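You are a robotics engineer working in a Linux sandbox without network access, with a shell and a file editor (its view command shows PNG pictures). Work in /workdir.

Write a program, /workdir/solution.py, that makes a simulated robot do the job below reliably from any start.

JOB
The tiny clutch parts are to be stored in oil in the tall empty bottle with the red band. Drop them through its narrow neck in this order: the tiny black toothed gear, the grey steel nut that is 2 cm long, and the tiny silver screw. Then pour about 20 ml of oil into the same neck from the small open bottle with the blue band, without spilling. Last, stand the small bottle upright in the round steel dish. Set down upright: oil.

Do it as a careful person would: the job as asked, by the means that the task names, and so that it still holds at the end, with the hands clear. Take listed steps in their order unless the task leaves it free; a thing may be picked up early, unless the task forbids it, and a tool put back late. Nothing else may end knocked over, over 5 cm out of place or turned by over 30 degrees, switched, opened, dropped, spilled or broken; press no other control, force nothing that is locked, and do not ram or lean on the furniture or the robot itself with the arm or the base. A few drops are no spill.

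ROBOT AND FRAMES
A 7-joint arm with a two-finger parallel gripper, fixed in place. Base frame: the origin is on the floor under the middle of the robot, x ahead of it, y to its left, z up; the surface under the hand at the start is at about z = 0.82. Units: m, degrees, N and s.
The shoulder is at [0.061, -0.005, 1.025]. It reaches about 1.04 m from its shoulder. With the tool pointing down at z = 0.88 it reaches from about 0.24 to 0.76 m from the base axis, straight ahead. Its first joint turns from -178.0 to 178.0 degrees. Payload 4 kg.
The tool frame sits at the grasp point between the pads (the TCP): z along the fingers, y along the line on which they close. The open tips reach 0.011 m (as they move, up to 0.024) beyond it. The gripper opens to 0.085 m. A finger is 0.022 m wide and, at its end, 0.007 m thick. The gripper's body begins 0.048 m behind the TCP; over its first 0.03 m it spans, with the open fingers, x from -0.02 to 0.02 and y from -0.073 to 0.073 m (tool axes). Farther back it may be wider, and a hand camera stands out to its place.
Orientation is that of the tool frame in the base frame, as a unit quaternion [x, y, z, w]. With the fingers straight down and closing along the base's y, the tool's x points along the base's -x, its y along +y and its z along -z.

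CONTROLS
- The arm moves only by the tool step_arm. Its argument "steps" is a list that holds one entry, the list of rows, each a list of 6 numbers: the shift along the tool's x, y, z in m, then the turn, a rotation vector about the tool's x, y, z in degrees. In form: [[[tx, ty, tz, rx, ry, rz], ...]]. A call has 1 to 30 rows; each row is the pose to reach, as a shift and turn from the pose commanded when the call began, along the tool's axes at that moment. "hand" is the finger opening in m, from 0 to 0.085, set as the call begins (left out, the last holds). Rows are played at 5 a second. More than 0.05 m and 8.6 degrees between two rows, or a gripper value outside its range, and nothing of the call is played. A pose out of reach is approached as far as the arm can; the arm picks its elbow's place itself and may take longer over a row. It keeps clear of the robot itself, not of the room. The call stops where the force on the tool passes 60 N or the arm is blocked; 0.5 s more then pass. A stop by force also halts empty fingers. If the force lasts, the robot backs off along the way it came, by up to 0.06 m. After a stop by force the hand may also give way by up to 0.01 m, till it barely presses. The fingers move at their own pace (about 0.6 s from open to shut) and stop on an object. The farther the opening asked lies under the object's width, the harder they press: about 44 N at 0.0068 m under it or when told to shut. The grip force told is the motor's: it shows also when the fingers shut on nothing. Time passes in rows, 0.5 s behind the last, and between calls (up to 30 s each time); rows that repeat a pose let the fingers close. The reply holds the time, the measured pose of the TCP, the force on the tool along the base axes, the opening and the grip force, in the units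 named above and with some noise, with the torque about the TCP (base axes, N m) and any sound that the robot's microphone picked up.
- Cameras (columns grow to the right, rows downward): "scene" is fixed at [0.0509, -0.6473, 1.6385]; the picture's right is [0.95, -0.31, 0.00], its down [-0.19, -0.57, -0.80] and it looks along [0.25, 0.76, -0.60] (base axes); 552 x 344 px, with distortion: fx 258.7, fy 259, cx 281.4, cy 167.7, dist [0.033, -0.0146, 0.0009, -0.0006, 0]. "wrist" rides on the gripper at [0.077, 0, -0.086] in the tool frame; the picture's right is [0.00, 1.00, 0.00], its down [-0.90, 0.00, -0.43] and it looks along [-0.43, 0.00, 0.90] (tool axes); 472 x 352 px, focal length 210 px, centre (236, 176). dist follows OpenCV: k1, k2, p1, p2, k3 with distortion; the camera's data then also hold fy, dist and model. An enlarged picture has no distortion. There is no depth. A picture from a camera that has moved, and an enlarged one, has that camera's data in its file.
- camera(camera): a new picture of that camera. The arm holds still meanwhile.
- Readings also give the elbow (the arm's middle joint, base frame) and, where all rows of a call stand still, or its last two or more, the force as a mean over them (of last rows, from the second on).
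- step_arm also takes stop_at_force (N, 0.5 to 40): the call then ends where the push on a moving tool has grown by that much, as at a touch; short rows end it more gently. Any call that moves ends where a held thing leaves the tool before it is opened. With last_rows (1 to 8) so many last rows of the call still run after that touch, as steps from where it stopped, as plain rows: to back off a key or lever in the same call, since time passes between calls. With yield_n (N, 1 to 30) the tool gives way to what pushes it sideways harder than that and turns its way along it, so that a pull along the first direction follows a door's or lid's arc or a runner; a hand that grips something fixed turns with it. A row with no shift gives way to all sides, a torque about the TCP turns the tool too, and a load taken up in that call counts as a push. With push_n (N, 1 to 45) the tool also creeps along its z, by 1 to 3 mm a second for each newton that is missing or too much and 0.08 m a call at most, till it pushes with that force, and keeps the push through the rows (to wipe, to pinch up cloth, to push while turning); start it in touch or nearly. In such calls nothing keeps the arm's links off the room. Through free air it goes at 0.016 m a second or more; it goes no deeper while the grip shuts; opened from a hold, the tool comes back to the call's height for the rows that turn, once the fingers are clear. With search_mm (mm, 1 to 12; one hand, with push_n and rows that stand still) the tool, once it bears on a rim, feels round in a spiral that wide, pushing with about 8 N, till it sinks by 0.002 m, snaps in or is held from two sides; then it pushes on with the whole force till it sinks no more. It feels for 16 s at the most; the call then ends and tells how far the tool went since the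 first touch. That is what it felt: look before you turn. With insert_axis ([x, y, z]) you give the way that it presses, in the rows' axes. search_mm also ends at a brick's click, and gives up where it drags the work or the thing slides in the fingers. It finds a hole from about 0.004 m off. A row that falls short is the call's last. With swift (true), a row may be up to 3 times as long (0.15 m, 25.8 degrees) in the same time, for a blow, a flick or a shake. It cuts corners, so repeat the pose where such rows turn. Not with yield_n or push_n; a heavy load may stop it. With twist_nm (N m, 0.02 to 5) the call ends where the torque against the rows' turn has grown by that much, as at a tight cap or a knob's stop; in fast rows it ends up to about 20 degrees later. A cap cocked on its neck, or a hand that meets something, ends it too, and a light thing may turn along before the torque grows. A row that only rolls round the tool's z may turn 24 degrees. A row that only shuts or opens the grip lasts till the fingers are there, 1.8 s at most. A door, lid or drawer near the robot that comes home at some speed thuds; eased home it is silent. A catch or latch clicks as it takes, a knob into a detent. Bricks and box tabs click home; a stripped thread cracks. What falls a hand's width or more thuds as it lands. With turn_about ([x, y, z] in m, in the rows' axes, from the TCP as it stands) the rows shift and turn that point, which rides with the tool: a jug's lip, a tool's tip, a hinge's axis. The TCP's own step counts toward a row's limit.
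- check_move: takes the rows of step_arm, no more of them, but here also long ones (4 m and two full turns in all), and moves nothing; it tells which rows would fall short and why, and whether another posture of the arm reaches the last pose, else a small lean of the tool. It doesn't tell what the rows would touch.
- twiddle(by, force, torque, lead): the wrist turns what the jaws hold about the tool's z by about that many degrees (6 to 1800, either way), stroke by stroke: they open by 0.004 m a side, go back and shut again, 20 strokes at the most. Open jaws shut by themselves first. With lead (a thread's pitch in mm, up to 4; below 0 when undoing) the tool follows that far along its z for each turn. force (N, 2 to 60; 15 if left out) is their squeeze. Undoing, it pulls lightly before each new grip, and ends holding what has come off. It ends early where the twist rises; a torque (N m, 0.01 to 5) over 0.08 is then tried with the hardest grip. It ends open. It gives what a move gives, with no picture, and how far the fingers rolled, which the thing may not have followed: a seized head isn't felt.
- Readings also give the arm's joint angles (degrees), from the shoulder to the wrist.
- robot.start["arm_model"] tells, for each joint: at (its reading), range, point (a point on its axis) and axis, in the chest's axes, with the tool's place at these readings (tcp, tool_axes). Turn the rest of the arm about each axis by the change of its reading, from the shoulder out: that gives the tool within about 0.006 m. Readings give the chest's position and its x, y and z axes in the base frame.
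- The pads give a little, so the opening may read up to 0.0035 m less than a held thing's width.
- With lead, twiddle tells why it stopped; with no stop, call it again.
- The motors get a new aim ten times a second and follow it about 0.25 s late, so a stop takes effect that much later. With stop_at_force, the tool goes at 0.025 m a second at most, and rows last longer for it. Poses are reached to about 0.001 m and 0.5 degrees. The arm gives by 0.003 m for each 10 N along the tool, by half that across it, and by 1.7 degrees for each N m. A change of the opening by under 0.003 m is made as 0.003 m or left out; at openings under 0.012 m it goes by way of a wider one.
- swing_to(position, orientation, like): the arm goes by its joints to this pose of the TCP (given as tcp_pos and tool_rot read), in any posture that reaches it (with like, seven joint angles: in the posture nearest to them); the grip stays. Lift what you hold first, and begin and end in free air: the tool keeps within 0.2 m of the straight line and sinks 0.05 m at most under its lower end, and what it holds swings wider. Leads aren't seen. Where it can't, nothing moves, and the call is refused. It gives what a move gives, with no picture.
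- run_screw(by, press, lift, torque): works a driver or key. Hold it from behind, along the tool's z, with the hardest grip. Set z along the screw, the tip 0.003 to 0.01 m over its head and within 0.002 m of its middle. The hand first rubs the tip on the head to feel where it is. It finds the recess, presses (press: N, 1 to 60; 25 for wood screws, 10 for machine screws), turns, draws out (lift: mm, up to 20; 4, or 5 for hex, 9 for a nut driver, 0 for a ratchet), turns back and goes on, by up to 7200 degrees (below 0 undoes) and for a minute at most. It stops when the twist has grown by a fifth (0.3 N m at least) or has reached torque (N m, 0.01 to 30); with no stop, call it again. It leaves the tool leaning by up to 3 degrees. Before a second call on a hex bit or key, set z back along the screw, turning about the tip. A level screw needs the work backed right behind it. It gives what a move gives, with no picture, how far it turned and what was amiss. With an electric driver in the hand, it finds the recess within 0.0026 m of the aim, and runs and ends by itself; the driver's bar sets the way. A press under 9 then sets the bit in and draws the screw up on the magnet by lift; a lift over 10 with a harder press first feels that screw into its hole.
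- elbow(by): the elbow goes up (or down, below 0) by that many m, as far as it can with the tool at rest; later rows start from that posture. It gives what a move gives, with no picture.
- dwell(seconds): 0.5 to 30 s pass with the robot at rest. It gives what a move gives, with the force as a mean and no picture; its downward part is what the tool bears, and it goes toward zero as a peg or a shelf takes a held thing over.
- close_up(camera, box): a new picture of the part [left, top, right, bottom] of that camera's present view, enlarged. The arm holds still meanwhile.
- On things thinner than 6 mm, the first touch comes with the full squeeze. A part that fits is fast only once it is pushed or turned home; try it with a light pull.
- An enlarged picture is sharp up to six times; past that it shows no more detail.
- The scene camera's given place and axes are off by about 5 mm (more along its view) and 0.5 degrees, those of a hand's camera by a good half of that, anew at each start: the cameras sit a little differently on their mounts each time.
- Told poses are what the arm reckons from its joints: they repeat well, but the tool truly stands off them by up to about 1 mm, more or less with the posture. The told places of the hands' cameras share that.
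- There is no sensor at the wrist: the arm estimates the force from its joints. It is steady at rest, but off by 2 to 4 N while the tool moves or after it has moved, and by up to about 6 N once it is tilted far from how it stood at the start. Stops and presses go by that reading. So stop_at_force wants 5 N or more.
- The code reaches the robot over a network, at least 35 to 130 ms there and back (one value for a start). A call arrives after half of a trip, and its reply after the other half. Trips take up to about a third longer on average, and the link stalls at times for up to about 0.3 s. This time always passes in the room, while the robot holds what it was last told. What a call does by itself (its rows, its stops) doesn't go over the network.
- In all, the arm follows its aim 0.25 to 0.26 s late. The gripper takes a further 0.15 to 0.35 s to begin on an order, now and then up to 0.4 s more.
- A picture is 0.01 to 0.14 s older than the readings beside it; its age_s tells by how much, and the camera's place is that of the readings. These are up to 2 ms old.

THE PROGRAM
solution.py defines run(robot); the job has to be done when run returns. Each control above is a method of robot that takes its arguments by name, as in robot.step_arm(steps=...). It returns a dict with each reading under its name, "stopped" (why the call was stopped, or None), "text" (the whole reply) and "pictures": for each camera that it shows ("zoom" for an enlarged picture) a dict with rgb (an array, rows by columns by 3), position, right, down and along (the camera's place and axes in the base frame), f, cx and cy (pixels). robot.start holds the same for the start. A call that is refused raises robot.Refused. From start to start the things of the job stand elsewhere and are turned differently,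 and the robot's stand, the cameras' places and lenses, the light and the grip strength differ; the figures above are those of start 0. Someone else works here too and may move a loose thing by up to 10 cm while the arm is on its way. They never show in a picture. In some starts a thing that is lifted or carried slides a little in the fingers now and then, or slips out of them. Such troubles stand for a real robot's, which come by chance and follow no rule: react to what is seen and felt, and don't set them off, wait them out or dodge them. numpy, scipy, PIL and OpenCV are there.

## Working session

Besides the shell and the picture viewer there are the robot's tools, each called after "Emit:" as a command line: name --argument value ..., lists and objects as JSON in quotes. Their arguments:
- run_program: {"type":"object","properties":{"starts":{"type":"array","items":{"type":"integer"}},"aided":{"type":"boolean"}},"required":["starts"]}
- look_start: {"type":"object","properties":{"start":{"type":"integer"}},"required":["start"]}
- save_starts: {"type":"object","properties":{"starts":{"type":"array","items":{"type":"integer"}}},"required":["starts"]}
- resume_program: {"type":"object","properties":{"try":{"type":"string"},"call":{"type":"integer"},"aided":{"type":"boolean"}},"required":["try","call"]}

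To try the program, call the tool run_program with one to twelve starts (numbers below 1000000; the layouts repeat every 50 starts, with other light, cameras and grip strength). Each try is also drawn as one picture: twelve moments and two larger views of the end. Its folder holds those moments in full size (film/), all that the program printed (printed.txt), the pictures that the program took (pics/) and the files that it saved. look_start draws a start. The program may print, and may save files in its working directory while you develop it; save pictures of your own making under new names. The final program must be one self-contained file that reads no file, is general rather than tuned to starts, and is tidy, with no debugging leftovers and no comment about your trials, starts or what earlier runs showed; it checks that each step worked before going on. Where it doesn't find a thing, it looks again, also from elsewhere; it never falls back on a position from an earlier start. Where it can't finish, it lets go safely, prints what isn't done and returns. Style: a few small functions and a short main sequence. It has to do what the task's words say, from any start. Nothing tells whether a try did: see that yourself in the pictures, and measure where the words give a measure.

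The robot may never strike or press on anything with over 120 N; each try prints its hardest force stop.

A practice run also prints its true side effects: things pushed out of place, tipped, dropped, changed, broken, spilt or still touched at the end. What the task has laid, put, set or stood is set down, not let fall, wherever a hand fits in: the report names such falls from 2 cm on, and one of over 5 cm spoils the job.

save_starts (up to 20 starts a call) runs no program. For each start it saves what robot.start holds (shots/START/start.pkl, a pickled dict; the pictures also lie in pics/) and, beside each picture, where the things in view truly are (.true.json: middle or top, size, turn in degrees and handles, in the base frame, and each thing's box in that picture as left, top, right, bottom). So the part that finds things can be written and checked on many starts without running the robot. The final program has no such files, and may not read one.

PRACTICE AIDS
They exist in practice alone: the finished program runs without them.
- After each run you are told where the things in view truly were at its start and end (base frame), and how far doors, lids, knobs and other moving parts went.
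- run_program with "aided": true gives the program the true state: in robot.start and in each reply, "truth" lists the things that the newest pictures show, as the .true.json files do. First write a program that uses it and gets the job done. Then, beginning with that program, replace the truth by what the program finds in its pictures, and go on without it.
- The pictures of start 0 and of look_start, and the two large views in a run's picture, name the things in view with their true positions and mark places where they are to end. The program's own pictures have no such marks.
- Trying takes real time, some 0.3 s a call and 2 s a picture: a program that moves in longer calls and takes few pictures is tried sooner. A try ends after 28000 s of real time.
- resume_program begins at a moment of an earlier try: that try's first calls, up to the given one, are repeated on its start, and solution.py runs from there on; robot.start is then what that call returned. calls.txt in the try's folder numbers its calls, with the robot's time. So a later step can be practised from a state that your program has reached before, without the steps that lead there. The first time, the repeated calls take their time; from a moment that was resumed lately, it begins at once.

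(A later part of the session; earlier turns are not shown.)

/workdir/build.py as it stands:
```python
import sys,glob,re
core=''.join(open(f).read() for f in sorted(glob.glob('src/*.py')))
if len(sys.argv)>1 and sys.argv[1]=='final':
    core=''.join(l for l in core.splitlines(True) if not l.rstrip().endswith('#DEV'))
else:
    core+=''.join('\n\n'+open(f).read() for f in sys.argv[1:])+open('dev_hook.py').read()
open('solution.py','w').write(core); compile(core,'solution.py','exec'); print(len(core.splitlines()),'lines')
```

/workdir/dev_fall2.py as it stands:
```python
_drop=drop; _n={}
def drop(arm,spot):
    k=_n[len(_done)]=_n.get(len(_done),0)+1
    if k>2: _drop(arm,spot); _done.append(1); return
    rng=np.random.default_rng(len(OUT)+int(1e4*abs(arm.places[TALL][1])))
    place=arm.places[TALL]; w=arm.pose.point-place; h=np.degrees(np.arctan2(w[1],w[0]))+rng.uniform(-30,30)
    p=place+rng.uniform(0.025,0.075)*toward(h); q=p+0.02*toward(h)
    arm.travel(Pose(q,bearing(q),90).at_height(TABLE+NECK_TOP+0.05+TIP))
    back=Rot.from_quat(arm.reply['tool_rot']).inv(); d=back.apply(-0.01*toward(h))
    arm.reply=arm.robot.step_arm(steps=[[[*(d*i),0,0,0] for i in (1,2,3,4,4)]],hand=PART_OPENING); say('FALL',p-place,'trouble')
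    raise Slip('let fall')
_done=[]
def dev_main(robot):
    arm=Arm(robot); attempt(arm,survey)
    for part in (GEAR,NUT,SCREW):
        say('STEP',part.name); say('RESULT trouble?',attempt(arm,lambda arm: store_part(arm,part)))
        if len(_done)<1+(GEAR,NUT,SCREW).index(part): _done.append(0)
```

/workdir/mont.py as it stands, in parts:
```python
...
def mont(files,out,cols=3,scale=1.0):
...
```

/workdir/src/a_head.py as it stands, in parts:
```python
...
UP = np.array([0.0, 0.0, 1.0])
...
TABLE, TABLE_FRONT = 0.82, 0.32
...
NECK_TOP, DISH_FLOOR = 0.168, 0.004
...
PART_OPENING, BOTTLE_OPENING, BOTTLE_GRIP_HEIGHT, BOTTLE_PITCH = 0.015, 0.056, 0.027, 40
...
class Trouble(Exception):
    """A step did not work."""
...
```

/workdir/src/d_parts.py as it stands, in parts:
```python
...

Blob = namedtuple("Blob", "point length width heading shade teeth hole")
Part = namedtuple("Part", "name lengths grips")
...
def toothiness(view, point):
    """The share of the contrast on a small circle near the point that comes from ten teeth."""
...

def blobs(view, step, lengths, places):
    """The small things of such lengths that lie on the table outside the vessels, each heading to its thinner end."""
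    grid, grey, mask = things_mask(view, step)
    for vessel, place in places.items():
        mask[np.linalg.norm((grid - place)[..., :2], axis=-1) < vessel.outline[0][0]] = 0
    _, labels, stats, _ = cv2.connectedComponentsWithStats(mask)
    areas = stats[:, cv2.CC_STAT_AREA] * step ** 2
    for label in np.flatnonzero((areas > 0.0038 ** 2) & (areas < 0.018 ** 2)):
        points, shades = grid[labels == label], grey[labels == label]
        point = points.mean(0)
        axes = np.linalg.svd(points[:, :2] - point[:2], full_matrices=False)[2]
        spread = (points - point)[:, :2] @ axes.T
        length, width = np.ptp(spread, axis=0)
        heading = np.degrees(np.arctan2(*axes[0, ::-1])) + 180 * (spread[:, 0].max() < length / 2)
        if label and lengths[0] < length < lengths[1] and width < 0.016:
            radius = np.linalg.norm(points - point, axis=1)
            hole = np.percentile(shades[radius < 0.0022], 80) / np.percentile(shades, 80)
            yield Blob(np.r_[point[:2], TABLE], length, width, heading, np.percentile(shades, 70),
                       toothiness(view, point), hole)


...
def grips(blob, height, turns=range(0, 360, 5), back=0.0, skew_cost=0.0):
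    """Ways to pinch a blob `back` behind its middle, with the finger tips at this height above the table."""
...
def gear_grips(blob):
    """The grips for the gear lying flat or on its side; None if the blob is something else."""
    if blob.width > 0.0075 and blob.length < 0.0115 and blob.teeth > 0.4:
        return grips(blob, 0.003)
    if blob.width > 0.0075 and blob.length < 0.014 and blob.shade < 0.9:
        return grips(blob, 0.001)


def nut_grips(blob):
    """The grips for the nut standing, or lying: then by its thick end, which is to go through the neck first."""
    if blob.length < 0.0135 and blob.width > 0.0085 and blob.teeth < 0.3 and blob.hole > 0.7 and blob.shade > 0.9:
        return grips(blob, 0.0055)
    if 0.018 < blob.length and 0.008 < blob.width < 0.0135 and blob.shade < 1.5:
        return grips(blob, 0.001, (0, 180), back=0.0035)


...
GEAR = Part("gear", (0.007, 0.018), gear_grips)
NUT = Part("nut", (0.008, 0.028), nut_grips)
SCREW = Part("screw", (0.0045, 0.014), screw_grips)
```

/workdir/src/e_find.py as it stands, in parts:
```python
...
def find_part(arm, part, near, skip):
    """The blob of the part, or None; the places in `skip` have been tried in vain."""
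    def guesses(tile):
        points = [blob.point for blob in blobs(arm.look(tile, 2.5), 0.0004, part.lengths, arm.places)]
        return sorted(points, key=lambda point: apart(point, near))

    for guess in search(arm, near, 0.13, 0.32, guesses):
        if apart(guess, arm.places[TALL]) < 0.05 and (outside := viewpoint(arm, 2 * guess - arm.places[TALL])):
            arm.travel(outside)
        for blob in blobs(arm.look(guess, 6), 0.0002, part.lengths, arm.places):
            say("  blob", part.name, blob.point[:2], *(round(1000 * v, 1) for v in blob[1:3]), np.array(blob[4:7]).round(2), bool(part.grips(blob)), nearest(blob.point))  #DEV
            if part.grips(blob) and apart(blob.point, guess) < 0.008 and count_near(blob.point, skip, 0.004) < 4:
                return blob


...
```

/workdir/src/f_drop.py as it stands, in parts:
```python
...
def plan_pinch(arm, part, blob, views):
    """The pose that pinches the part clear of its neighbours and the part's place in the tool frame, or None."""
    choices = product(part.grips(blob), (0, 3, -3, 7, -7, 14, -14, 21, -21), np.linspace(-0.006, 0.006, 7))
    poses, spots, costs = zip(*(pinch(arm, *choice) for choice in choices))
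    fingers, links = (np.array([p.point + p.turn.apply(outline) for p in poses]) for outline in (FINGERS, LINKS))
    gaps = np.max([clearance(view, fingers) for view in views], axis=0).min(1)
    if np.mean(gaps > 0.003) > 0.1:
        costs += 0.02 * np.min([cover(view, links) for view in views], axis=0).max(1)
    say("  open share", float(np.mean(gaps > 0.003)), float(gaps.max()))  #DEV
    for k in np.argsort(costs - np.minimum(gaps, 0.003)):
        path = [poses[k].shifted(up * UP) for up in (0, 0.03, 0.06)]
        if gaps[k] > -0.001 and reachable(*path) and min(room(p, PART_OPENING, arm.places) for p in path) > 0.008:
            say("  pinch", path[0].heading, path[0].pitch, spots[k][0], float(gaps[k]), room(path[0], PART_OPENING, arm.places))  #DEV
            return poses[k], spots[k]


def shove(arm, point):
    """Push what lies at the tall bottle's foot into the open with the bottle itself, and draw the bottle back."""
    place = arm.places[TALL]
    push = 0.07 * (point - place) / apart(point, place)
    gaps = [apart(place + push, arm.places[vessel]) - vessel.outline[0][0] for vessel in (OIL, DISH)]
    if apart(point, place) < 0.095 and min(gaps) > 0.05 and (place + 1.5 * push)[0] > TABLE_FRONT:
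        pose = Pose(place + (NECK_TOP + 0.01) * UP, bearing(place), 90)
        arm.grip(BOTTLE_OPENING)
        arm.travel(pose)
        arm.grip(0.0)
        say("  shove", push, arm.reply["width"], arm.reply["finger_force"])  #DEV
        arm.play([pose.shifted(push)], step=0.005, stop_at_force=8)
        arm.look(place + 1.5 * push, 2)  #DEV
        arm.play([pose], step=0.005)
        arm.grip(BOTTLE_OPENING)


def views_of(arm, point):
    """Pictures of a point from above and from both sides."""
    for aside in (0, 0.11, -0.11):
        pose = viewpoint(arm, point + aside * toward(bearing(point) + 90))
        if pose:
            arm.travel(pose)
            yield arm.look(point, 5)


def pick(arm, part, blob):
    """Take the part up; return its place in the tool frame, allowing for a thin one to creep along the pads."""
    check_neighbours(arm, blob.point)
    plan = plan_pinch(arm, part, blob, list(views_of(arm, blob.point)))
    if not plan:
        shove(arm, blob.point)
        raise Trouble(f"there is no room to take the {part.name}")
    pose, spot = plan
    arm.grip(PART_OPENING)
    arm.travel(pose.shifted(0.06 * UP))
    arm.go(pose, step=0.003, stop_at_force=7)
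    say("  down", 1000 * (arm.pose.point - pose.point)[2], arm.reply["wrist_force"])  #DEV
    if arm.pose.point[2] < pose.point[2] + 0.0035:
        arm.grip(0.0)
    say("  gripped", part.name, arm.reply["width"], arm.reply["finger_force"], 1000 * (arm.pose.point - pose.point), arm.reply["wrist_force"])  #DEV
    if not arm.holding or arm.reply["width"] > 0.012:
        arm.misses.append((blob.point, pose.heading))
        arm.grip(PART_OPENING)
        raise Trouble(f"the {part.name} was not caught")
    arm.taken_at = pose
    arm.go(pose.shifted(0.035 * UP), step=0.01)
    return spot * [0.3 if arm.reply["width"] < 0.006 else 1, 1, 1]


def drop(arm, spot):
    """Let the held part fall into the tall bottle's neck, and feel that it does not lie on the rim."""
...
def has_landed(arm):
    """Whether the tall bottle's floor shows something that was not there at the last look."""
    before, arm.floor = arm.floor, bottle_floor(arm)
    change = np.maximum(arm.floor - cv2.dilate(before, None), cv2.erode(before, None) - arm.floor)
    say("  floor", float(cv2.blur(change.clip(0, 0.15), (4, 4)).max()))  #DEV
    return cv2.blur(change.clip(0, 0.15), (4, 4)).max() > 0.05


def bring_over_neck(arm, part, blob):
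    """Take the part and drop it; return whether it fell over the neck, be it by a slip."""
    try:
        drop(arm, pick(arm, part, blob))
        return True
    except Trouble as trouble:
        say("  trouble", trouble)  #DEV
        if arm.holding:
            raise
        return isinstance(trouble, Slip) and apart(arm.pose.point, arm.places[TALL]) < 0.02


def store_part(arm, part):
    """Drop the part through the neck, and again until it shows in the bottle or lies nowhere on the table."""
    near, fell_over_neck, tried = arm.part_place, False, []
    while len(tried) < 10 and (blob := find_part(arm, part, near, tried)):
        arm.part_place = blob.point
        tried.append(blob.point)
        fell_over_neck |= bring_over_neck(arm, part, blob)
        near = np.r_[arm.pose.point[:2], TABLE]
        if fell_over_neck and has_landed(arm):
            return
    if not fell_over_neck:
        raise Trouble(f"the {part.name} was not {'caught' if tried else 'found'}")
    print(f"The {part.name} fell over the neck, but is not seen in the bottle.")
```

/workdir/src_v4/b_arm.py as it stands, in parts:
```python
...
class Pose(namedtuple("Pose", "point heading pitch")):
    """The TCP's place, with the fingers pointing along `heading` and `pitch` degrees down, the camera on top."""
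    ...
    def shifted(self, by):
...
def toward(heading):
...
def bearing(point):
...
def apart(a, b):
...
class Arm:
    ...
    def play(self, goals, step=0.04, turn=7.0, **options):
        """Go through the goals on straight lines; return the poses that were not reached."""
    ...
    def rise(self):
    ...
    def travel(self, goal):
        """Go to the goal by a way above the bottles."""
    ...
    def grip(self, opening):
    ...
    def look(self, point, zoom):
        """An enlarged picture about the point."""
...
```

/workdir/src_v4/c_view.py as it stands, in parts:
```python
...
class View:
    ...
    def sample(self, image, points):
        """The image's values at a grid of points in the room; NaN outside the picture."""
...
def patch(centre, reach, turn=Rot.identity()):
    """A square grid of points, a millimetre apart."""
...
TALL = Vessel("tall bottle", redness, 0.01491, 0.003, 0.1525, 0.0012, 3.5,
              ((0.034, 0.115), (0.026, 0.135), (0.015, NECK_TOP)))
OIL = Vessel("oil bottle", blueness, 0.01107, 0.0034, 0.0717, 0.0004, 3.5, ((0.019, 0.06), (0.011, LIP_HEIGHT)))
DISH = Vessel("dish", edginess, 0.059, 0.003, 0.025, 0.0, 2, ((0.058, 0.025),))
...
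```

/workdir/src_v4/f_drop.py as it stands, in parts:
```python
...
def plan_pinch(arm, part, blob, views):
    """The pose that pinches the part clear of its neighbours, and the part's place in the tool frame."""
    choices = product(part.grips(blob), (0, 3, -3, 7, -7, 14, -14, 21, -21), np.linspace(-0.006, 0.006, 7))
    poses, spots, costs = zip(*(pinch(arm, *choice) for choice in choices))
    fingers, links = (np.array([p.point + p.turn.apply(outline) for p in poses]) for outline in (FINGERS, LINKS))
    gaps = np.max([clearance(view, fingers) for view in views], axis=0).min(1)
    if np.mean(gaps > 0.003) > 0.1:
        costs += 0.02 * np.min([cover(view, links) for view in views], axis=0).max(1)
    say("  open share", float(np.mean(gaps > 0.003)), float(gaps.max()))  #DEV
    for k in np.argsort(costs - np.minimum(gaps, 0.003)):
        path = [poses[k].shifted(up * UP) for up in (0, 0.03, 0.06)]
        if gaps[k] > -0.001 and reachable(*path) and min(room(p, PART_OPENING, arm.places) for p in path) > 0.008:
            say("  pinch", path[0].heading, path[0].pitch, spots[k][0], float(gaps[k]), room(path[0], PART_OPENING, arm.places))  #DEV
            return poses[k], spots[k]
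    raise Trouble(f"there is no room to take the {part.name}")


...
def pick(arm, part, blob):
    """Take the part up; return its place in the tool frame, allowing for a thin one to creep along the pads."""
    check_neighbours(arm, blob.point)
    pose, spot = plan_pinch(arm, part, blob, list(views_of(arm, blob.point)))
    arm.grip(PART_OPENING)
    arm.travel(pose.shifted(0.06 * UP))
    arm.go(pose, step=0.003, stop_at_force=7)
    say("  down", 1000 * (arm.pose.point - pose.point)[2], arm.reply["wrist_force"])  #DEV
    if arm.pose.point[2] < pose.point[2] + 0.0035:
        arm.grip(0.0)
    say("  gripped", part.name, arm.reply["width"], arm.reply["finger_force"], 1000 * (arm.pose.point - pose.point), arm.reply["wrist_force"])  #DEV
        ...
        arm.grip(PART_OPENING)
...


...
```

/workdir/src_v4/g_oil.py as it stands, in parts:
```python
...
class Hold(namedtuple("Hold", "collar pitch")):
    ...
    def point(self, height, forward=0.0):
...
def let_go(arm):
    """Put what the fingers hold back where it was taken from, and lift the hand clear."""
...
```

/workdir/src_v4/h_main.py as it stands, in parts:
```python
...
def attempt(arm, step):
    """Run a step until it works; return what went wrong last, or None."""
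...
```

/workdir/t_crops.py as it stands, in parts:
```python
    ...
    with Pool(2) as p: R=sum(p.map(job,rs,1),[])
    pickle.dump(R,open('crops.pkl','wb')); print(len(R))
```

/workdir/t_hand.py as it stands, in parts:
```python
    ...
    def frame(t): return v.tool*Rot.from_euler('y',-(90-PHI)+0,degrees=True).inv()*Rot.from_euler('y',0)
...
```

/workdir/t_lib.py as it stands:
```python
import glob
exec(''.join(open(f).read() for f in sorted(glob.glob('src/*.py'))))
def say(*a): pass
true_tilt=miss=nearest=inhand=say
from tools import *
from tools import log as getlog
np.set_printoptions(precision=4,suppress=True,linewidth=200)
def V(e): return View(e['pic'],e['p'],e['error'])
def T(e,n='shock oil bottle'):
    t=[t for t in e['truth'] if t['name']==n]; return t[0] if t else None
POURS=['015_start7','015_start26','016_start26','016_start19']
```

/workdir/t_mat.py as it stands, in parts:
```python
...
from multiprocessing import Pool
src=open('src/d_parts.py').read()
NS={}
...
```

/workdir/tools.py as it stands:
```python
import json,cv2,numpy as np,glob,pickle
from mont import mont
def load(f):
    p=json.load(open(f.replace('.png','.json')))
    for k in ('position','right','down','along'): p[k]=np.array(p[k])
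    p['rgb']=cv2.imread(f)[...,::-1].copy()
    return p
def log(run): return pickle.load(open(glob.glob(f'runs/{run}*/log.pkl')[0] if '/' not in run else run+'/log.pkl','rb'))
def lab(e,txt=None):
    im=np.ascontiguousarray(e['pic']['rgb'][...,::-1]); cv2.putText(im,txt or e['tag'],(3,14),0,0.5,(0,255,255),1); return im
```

View /workdir/m.png

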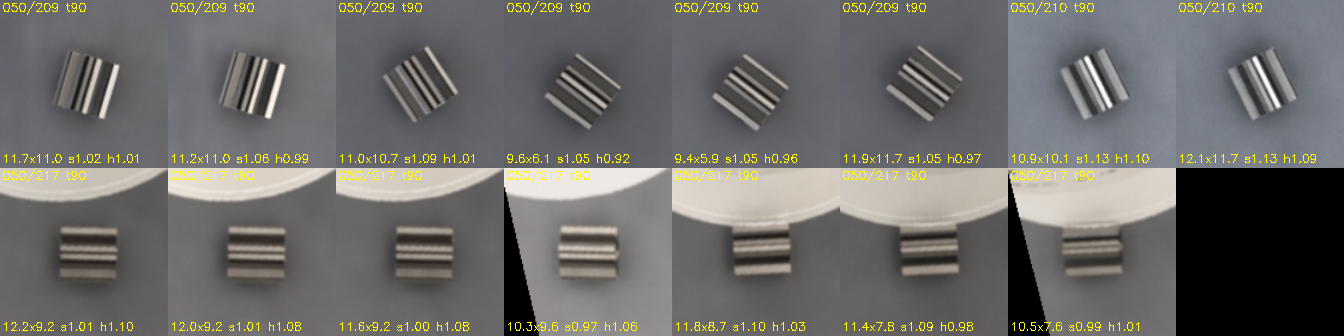

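```bash
cd /workdir && cat > t_stripe.py <<'EOF'
from t_lib import *
R=[r for r in pickle.load(open('crops.pkl','rb')) if r['centred']<0.009]
n=np.arange(-0.014,0.014,0.0002); rad=np.hypot(*np.meshgrid(n,n))
for r in R:
    g=cv2.GaussianBlur(r['crop'][...,1:].astype(np.float32).mean(-1),(0,0),1.0)/r['mat'][1:].mean()
    g=np.log(g+0.2)
    gx,gy=np.gradient(g); z=(gx+1j*gy)[rad<0.003]*5
    r['coh']=abs((z**2).sum())/(abs(z)**2).sum(); r['mag']=np.sqrt(abs((z**2).mean()))
from collections import defaultdict
D=defaultdict(list)
for r in R:
    b=Blob(*r['blob'])
    if 0.007<b.length<0.014: D[(r['name'],r['tilt'] and round(r['tilt']/30)*30)].append((r['coh'],r['mag'],b.width*1e3,b.shade))
for k,v in D.items(): v=np.array(v); print(k,len(v),'coh',np.percentile(v[:,0],[0,50,100]).round(2),'mag',np.percentile(v[:,1],[0,50,100]).round(2),'w',np.percentile(v[:,2],[0,50,100]).round(1),'shade',np.percentile(v[:,3],[0,5,50,100]).round(2))
for k,v in D.items():
    s=[np.round(x,2).tolist() for x in v if x[0]>0.8]
    if s: print(k,len(s),s[:14])
ims=[]
for r in R:
    b=Blob(*r['blob'])
    hits=[p.name for p in (GEAR,NUT,SCREW) if p.lengths[0]<b.length<p.lengths[1] and p.grips(b)]
    if hits and not (r['name'] and all(h in r['name'] for h in hits)):
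        im=cv2.resize(r['crop'][...,::-1],None,fx=1.0,fy=1.0); cv2.putText(im,f"{r['run'][9:]} {hits[0]} {b.point[0]:.2f},{b.point[1]:.2f}",(2,11),0,0.36,(0,255,255)); cv2.putText(im,f"{1e3*b.length:.1f}x{1e3*b.width:.1f} s{b.shade:.2f}",(2,135),0,0.36,(0,255,255)); ims.append(im)
print(len(ims)); mont(ims[:40],'m.png',10)
EOF
python t_stripe.py
```

```text
('clutch screw', 0) 279 coh [0.35 0.63 0.79] mag [0.22 0.39 0.52] w [5.2 5.8 6.8] shade [1.25 1.47 1.69 2.06]
('pinion gear', 0) 184 coh [0.01 0.03 0.09] mag [0.1  0.19 0.29] w [8.1 9.1 9.8] shade [0.99 1.23 1.59 1.75]
('clutch nut', 0) 185 coh [0.   0.04 0.18] mag [0.02 0.09 0.26] w [ 9.7 10.3 10.7] shade [1.02 1.16 1.53 1.64]
('thrust ring', 0) 161 coh [0.01 0.29 0.62] mag [0.01 0.08 0.24] w [10.8 11.1 11.9] shade [1.74 1.86 2.11 2.22]
(None, None) 67 coh [0.02 0.14 0.96] mag [0.04 0.17 1.08] w [2.5 6.8 9.9] shade [0.55 0.64 1.06 2.4 ]
('clutch screw', 60) 30 coh [0.03 0.32 0.64] mag [0.1  0.37 0.47] w [5.2 5.7 6.7] shade [1.27 1.29 1.65 2.02]
('clutch screw', 120) 28 coh [0.11 0.26 0.55] mag [0.16 0.3  0.46] w [5.2 5.7 7. ] shade [1.23 1.3  1.51 2.13]
('clutch screw', 180) 6 coh [0.59 0.68 0.73] mag [0.26 0.37 0.44] w [5.2 5.6 5.9] shade [1.48 1.5  1.73 2.01]
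('bench scale tare button', None) 4 coh [0.65 0.65 0.67] mag [0.18 0.21 0.26] w [8.4 8.4 8.6] shade [1.26 1.27 1.43 1.67]
('pinion gear', 180) 2 coh [0.04 0.05 0.05] mag [0.21 0.23 0.25] w [9.2 9.3 9.4] shade [1.36 1.36 1.37 1.37]
('pinion gear', 90) 13 coh [0.99 1.   1.  ] mag [0.69 0.87 1.01] w [ 5.9  9.2 11.7] shade [1.   1.01 1.05 1.13]
(None, None) 10 [[0.92, 1.08, 8.11, 0.66], [0.88, 0.28, 2.98, 0.63], [0.95, 0.85, 2.67, 1.14], [0.89, 0.72, 4.5, 1.17], [0.89, 0.83, 2.95, 1.1], [0.94, 0.3, 2.54, 0.63], [0.9, 0.26, 3.3, 0.66], [0.92, 0.29, 2.82, 0.61], [0.96, 0.31, 2.79, 0.78], [0.88, 0.84, 3.54, 0.55]]
('pinion gear', 90) 13 [[1.0, 0.9, 10.95, 1.02], [1.0, 0.97, 11.04, 1.06], [1.0, 0.95, 10.72, 1.09], [1.0, 1.01, 6.08, 1.05], [1.0, 0.96, 5.88, 1.05], [1.0, 0.93, 11.67, 1.05], [1.0, 0.85, 10.14, 1.13], [1.0, 0.87, 11.69, 1.13], [0.99, 0.71, 9.16, 1.01], [1.0, 0.69, 9.22, 1.01], [0.99, 0.7, 9.2, 1.0], [0.99, 0.71, 8.67, 1.1], [0.99, 0.71, 7.85, 1.09]]
84
```

View /workdir/m.png

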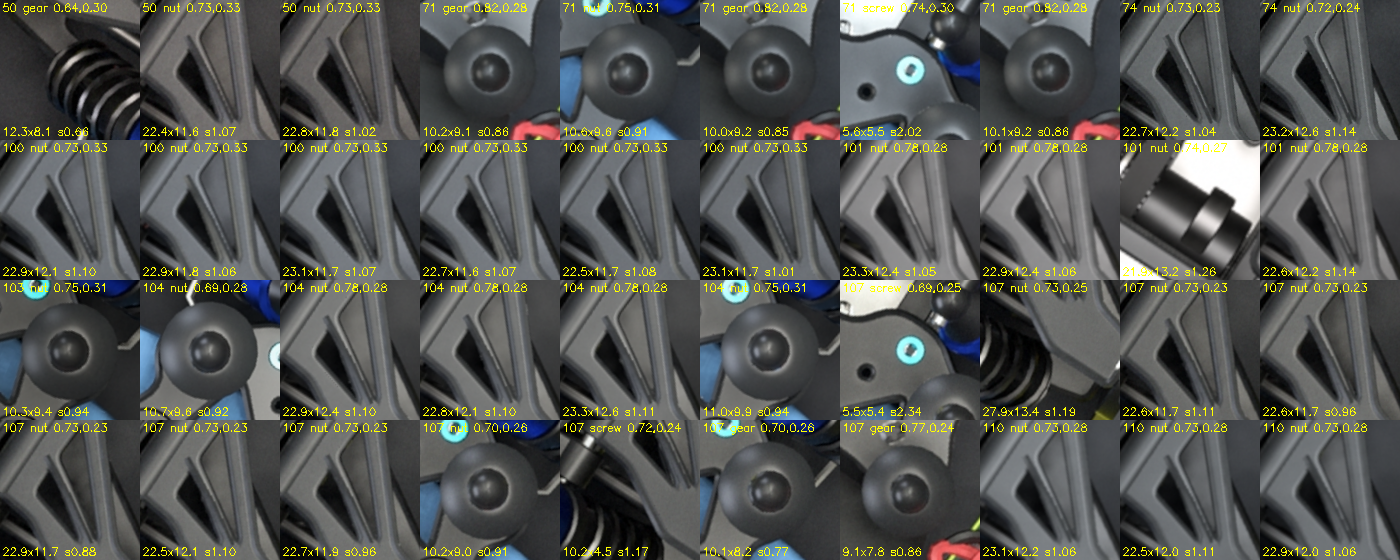

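```bash
cd /workdir && cat > t_stripe2.py <<'EOF'
exec(open('t_stripe.py').read().split('from collections')[0])
from collections import defaultdict
D=defaultdict(list)
for r in R:
    b=Blob(*r['blob'])
    for p in (GEAR,NUT,SCREW):
        if p.lengths[0]<b.length<p.lengths[1] and (g:=p.grips(b)): D[(p.name,g[0].height,len(g),r['name'],r['tilt'] and round(r['tilt']/90)*90)].append(r['coh'])
        elif r['name'] and p.name in r['name']: print('UNRECOGNISED',r['run'],r['n'],r['name'],r['tilt'],round(1e3*b.length,1),round(1e3*b.width,1),np.round(b[4:7],2),round(r['coh'],2))
for k,v in sorted(D.items(),key=str): print(k,len(v),np.percentile(v,[0,10,50,90,100]).round(2))
EOF
python t_stripe2.py
```

```text
UNRECOGNISED 050_start209 118 pinion gear 90 11.7 11.0 [1.02 0.07 1.01] 1.0
UNRECOGNISED 050_start209 122 pinion gear 90 11.2 11.0 [1.06 0.05 0.99] 1.0
UNRECOGNISED 050_start209 278 pinion gear 90 11.0 10.7 [1.09 0.17 1.01] 1.0
UNRECOGNISED 050_start209 303 pinion gear 90 9.6 6.1 [1.05 0.29 0.92] 1.0
UNRECOGNISED 050_start209 607 pinion gear 90 9.4 5.9 [1.05 0.33 0.96] 1.0
UNRECOGNISED 050_start209 627 pinion gear 90 11.9 11.7 [1.05 0.17 0.97] 1.0
UNRECOGNISED 050_start210 101 pinion gear 90 10.9 10.1 [1.13 0.11 1.1 ] 1.0
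UNRECOGNISED 050_start210 127 pinion gear 90 12.1 11.7 [1.13 0.11 1.09] 1.0
UNRECOGNISED 050_start217 165 pinion gear 90 12.2 9.2 [1.01 0.1  1.1 ] 0.99
UNRECOGNISED 050_start217 340 pinion gear 90 12.0 9.2 [1.01 0.09 1.08] 1.0
UNRECOGNISED 050_start217 482 pinion gear 90 11.6 9.2 [1.   0.09 1.08] 0.99
UNRECOGNISED 050_start217 799 pinion gear 90 11.8 8.7 [1.1  0.01 1.03] 0.99
UNRECOGNISED 050_start217 860 pinion gear 90 11.4 7.8 [1.09 0.02 0.98] 0.99
('gear', 0.001, 72, None, None) 9 [0.03 0.03 0.09 0.29 0.92]
('gear', 0.003, 72, 'pinion gear', 0) 184 [0.01 0.02 0.03 0.05 0.09]
('gear', 0.003, 72, 'pinion gear', 180) 2 [0.04 0.04 0.05 0.05 0.05]
('nut', 0.001, 2, 'clutch nut', 90) 23 [0.03 0.06 0.19 0.29 0.31]
('nut', 0.001, 2, 'front right suspension arm', None) 4 [0.96 0.96 0.97 0.97 0.97]
('nut', 0.001, 2, None, None) 32 [0.45 0.91 0.96 0.98 0.98]
('nut', 0.0055, 72, 'bench scale tare button', None) 1 [0.65 0.65 0.65 0.65 0.65]
('nut', 0.0055, 72, 'clutch nut', 0) 185 [0.   0.02 0.04 0.08 0.18]
('nut', 0.0055, 72, 'pinion gear', 90) 10 [0.99 0.99 1.   1.   1.  ]
('nut', 0.0055, 72, None, None) 9 [0.02 0.02 0.06 0.08 0.12]
('screw', -0.0008, 24, 'clutch screw', 0) 279 [0.35 0.49 0.63 0.71 0.79]
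('screw', -0.0008, 24, 'clutch screw', 180) 6 [0.59 0.61 0.68 0.72 0.73]
('screw', -0.0008, 24, 'clutch screw', 90) 58 [0.03 0.14 0.28 0.5  0.64]
('screw', -0.0008, 24, None, None) 3 [0.53 0.54 0.57 0.83 0.89]
('screw', -0.0008, 72, 'clutch screw', 90) 3 [0.02 0.03 0.04 0.06 0.06]
('screw', -0.0008, 72, None, None) 16 [0.04 0.06 0.1  0.11 0.13]
```

```bash
cd /workdir && python - <<'EOF'
import glob,re,numpy as np
from collections import defaultdict
D=defaultdict(list)
for f in glob.glob('runs/04[6-9]*/log.txt'):
    part=None
    for l in open(f):
        if l.startswith('STEP'): part=l.split()[-2]
        if l.startswith('  floor'): D[part].append(float(l.split()[1]))
for k,v in D.items(): print(k,len(v),np.sort(v)[:8].round(3))
def sub(p,a,b):
    s=open(p).read(); assert s.count(a)==1,(p,a,s.count(a)); open(p,'w').write(s.replace(a,b))
P='src/d_parts.py'
sub(P,'"point length width heading shade teeth hole")','"point length width heading shade teeth hole stripes")')
sub(P,'''def blobs(''','''def stripes(view, point):
    """The share of the contrast near the point that runs one way only, with twice that way's heading as its angle."""
    grey = cv2.GaussianBlur(view.rgb.mean(-1), (0, 0), 1)
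    along_y, along_x = np.gradient(np.log(view.sample(grey, point + patch(0, 0.011) / 4) + 20))
    slopes = (along_x + 1j * along_y) ** 2
    return slopes.sum() / (np.abs(slopes).sum() + 1e-9)


def blobs(''')
sub(P,'toothiness(view, point), hole)','toothiness(view, point), hole, stripes(view, point))')
sub(P,'''    """The grips for the gear lying flat or on its side; None if the blob is something else."""''',
'''    """The grips for the gear lying flat, or on its teeth: then best by its faces. None for any other thing."""''')
sub(P,'''    if blob.width > 0.0075 and blob.length < 0.014 and blob.shade < 0.9:
        return grips(blob, 0.001)
''','''    if blob.width > 0.005 and blob.length < 0.014 and abs(blob.stripes) > 0.95:
        return grips(blob._replace(heading=np.angle(blob.stripes, deg=True) / 2), 0.001, skew_cost=0.012)
''')
sub(P,'''    if blob.length < 0.0135 and blob.width > 0.0085 and blob.teeth < 0.3 and blob.hole > 0.7 and blob.shade > 0.9:
        return grips(blob, 0.0055)
    if 0.018 < blob.length and 0.008 < blob.width < 0.0135 and blob.shade < 1.5:
''','''    plain = blob.teeth < 0.3 and blob.hole > 0.7 and abs(blob.stripes) < 0.5
    if blob.length < 0.0135 and blob.width > 0.0085 and plain and blob.shade > 0.9:
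        return grips(blob, 0.0055)
    if 0.018 < blob.length and 0.008 < blob.width < 0.0135 and blob.shade < 1.5 and abs(blob.stripes) < 0.85:
''')
sub('src/e_find.py','np.array(blob[4:7]).round(2)','np.abs(blob[4:8]).round(2)')
EOF
timeout 500 python t_crops.py; sed -i 's/^exec.*/from t_lib import *\nR=[dict(r,coh=abs(r["blob"][7])) for r in pickle.load(open("crops.pkl","rb")) if r["centred"]<0.009]/' t_stripe2.py; python t_stripe2.py; python - <<'EOF'
import pickle,numpy as np
for r in pickle.load(open('/workdir/crops.pkl','rb')):
    if r['name']=='pinion gear' and r['tilt']==90 and r['centred']<0.009: print(r['run'],r['n'],round(np.angle(r['blob'][7],deg=True)/2),end='; ')
EOF
```

```text
gear 36 [0.15 0.15 0.15 0.15 0.15 0.15 0.15 0.15]
nut 36 [0.094 0.116 0.124 0.13  0.132 0.134 0.15  0.15 ]
screw 37 [0.011 0.085 0.091 0.094 0.1   0.104 0.111 0.112]
4057
('gear', 0.001, 72, 'pinion gear', 90) 13 [0.98 0.98 0.99 0.99 0.99]
('gear', 0.003, 72, 'pinion gear', 0) 184 [0.01 0.02 0.04 0.06 0.15]
('gear', 0.003, 72, 'pinion gear', 180) 2 [0.04 0.04 0.05 0.05 0.05]
('nut', 0.001, 2, 'clutch nut', 90) 23 [0.01 0.05 0.16 0.27 0.32]
('nut', 0.001, 2, None, None) 2 [0.46 0.46 0.48 0.5  0.5 ]
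('nut', 0.0055, 72, 'clutch nut', 0) 185 [0.   0.03 0.07 0.11 0.21]
('nut', 0.0055, 72, None, None) 9 [0.11 0.12 0.2  0.27 0.33]
('screw', -0.0008, 24, 'clutch screw', 0) 279 [0.51 0.6  0.69 0.74 0.81]
('screw', -0.0008, 24, 'clutch screw', 180) 6 [0.56 0.59 0.65 0.69 0.71]
('screw', -0.0008, 24, 'clutch screw', 90) 58 [0.09 0.16 0.34 0.57 0.79]
('screw', -0.0008, 24, None, None) 3 [0.61 0.61 0.63 0.84 0.89]
('screw', -0.0008, 72, 'clutch screw', 90) 3 [0.03 0.03 0.03 0.06 0.07]
('screw', -0.0008, 72, None, None) 16 [0.06 0.08 0.13 0.15 0.15]
050_start209 118 19; 050_start209 122 19; 050_start209 278 -36; 050_start209 303 -51; 050_start209 607 -51; 050_start209 627 -51; 050_start210 101 -28; 050_start210 127 -28; 050_start217 165 -88; 050_start217 340 -88; 050_start217 482 -89; 050_start217 799 87; 050_start217 860 87; <string>:420: RuntimeWarning: invalid value encountered in scalar divide
<string>:420: RuntimeWarning: invalid value encountered in scalar divide
```

```bash
cd /workdir && python - <<'EOF'
def sub(p,a,b):
    s=open(p).read(); assert s.count(a)==1,(p,a,s.count(a)); open(p,'w').write(s.replace(a,b))
sub('src/d_parts.py','slopes = (along_x + 1j * along_y) ** 2','slopes = np.nan_to_num(along_x + 1j * along_y) ** 2')
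P='src/f_drop.py'; s=open(P).read()
a=s.index('def shove'); b=s.index('def views_of')
shove='''def shove(arm, point):
    """If a part lies at the tall bottle's foot, push it into the open with the bottle, and put the bottle back."""
    place = arm.places[TALL]
    push = 0.07 * (point - place) / apart(point, place)
    gaps = [apart(place + push, arm.places[vessel]) - vessel.outline[0][0] for vessel in (OIL, DISH)]
    if apart(point, place) < 0.09 and min(gaps) > 0.05 and (place + 1.5 * push)[0] > TABLE_FRONT:
        pose = Pose(place + (NECK_TOP + 0.01) * UP, bearing(place), 90)
        arm.rise()
        arm.grip(BOTTLE_OPENING)
        arm.travel(pose)
        arm.grip(0.0)
        say("  shove", push, arm.reply["width"], arm.reply["finger_force"])  #DEV
        raised = pose.shifted(0.0015 * UP)
        arm.play([raised, raised.shifted(push)], step=0.005, stop_at_force=8)
        arm.look(place + 1.5 * push, 2)  #DEV
        arm.play([raised, pose], step=0.005)
        arm.grip(BOTTLE_OPENING)


'''
s=s[:a]+s[b:]
a=s.index('def bring_over_neck'); s=s[:a]+shove+'''def bring_over_neck(arm, part, blob):
    """Take the part and drop it; return whether it fell over the neck, be it by a slip."""
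    try:
        drop(arm, pick(arm, part, blob))
        return True
    except Slip as trouble:  #DEV
        say("  trouble", trouble)  #DEV
        return apart(arm.pose.point, arm.places[TALL]) < 0.02  #DEV
    except Slip:
        return apart(arm.pose.point, arm.places[TALL]) < 0.02
    except Trouble:
        say("  trouble", __import__("sys").exc_info()[1])  #DEV
        if arm.holding:
            raise
        shove(arm, blob.point)
        return False


def store_part(arm, part):
    """Drop the part through the neck, and again until it shows in the bottle or lies nowhere on the table."""
    near, fell_over_neck, tried = arm.part_place, False, []
    while len(tried) < 10 and (blob := find_part(arm, part, near, tried)):
        arm.part_place = blob.point
        tried.append(blob.point)
        if bring_over_neck(arm, part, blob):
            fell_over_neck = True
            if has_landed(arm):
                return
        near = np.r_[arm.pose.point[:2], TABLE]
    if not fell_over_neck:
        raise Trouble(f"the {part.name} was not {'caught' if tried else 'found'}")
    print(f"The {part.name} fell over the neck, but is not seen in the bottle.")
'''
open(P,'w').write(s)
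sub(P,'''    plan = plan_pinch(arm, part, blob, list(views_of(arm, blob.point)))
    if not plan:
        shove(arm, blob.point)
        raise Trouble(f"there is no room to take the {part.name}")
    pose, spot = plan
''','''    pose, spot = plan_pinch(arm, part, blob, list(views_of(arm, blob.point)))
''')
sub(P,'''            return poses[k], spots[k]
''','''            return poses[k], spots[k]
    raise Trouble(f"there is no room to take the {part.name}")
''')
sub(P,''' and the part's place in the tool frame, or None."""''',''', and the part's place in the tool frame."""''')
sub(P,'.max() > 0.05','.max() > 0.065')
from t_lib import *
ims=[]
for r in pickle.load(open('crops.pkl','rb')):
    b=Blob(*r['blob'])
    hits=[p.name for p in (GEAR,NUT,SCREW) if p.lengths[0]<b.length<p.lengths[1] and p.grips(b)]
    if r['centred']<0.009 and not r['name'] and (hits or b.point[0]<0.56 and b.point[0]>0.3):
        im=r['crop'][...,::-1].copy(); cv2.putText(im,f"{r['run'][9:]} {hits and hits[0]} {b.point[0]:.2f},{b.point[1]:.2f}",(2,11),0,0.34,(0,255,255)); cv2.putText(im,f"{1e3*b.length:.1f}x{1e3*b.width:.1f} s{b.shade:.2f}",(2,135),0,0.36,(0,255,255)); ims.append(im)
print(len(ims)); mont(ims[:50],'m.png',10)
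EOF
```

```text
32
```

View /workdir/m.png

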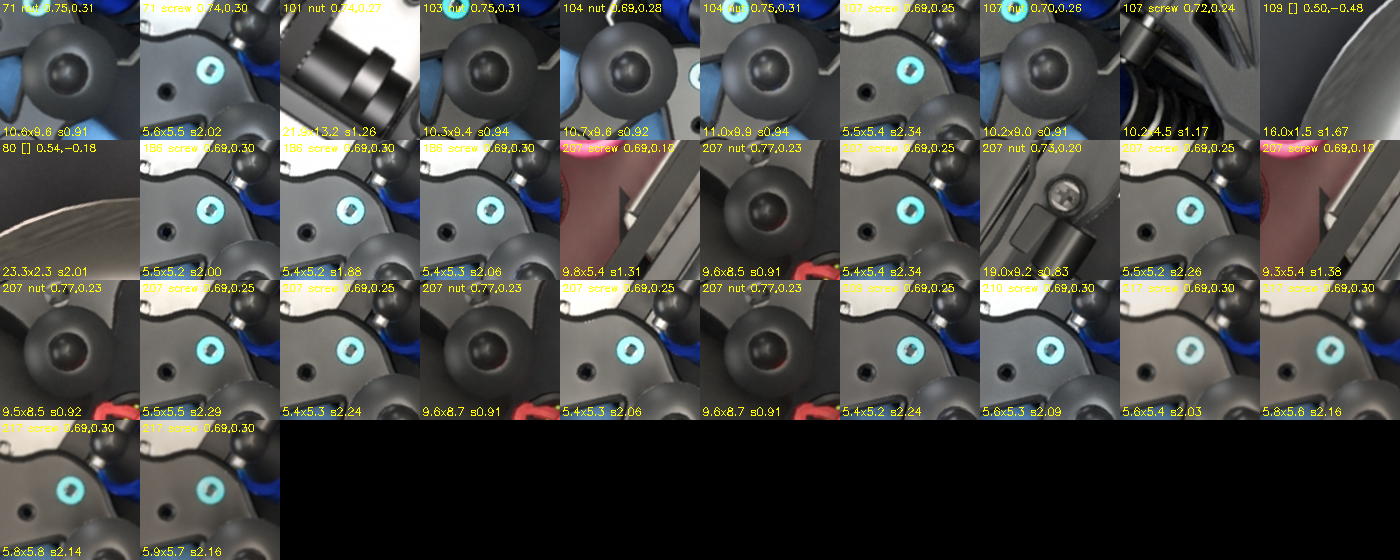

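```bash
cd /workdir && python - <<'EOF'
s=open('dev_fall2.py').read()
s=s.replace("if k>2:","if k>(4,1,2)[len(_done)]:").replace("p=place+rng.uniform(0.025,0.075)*toward(h)","p=place+(rng.uniform(0.025,0.075) if k==1 or _done else rng.uniform(0.1,0.16))*toward(h if k==1 or _done else rng.uniform(-35,35)+np.degrees(np.arctan2(0.02-place[1],0.6-place[0])))")
s=s.replace("attempt(arm,lambda arm: store_part(arm,part))","once(arm,part)").replace("_done=[]","""_done=[]
def once(arm,part):
    try: store_part(arm,part)
    except Trouble as t:
        let_go(arm); return t""")
open('dev_fall2.py','w').write(s)
EOF
python build.py dev_fall2.py
```

```text
1096 lines
```

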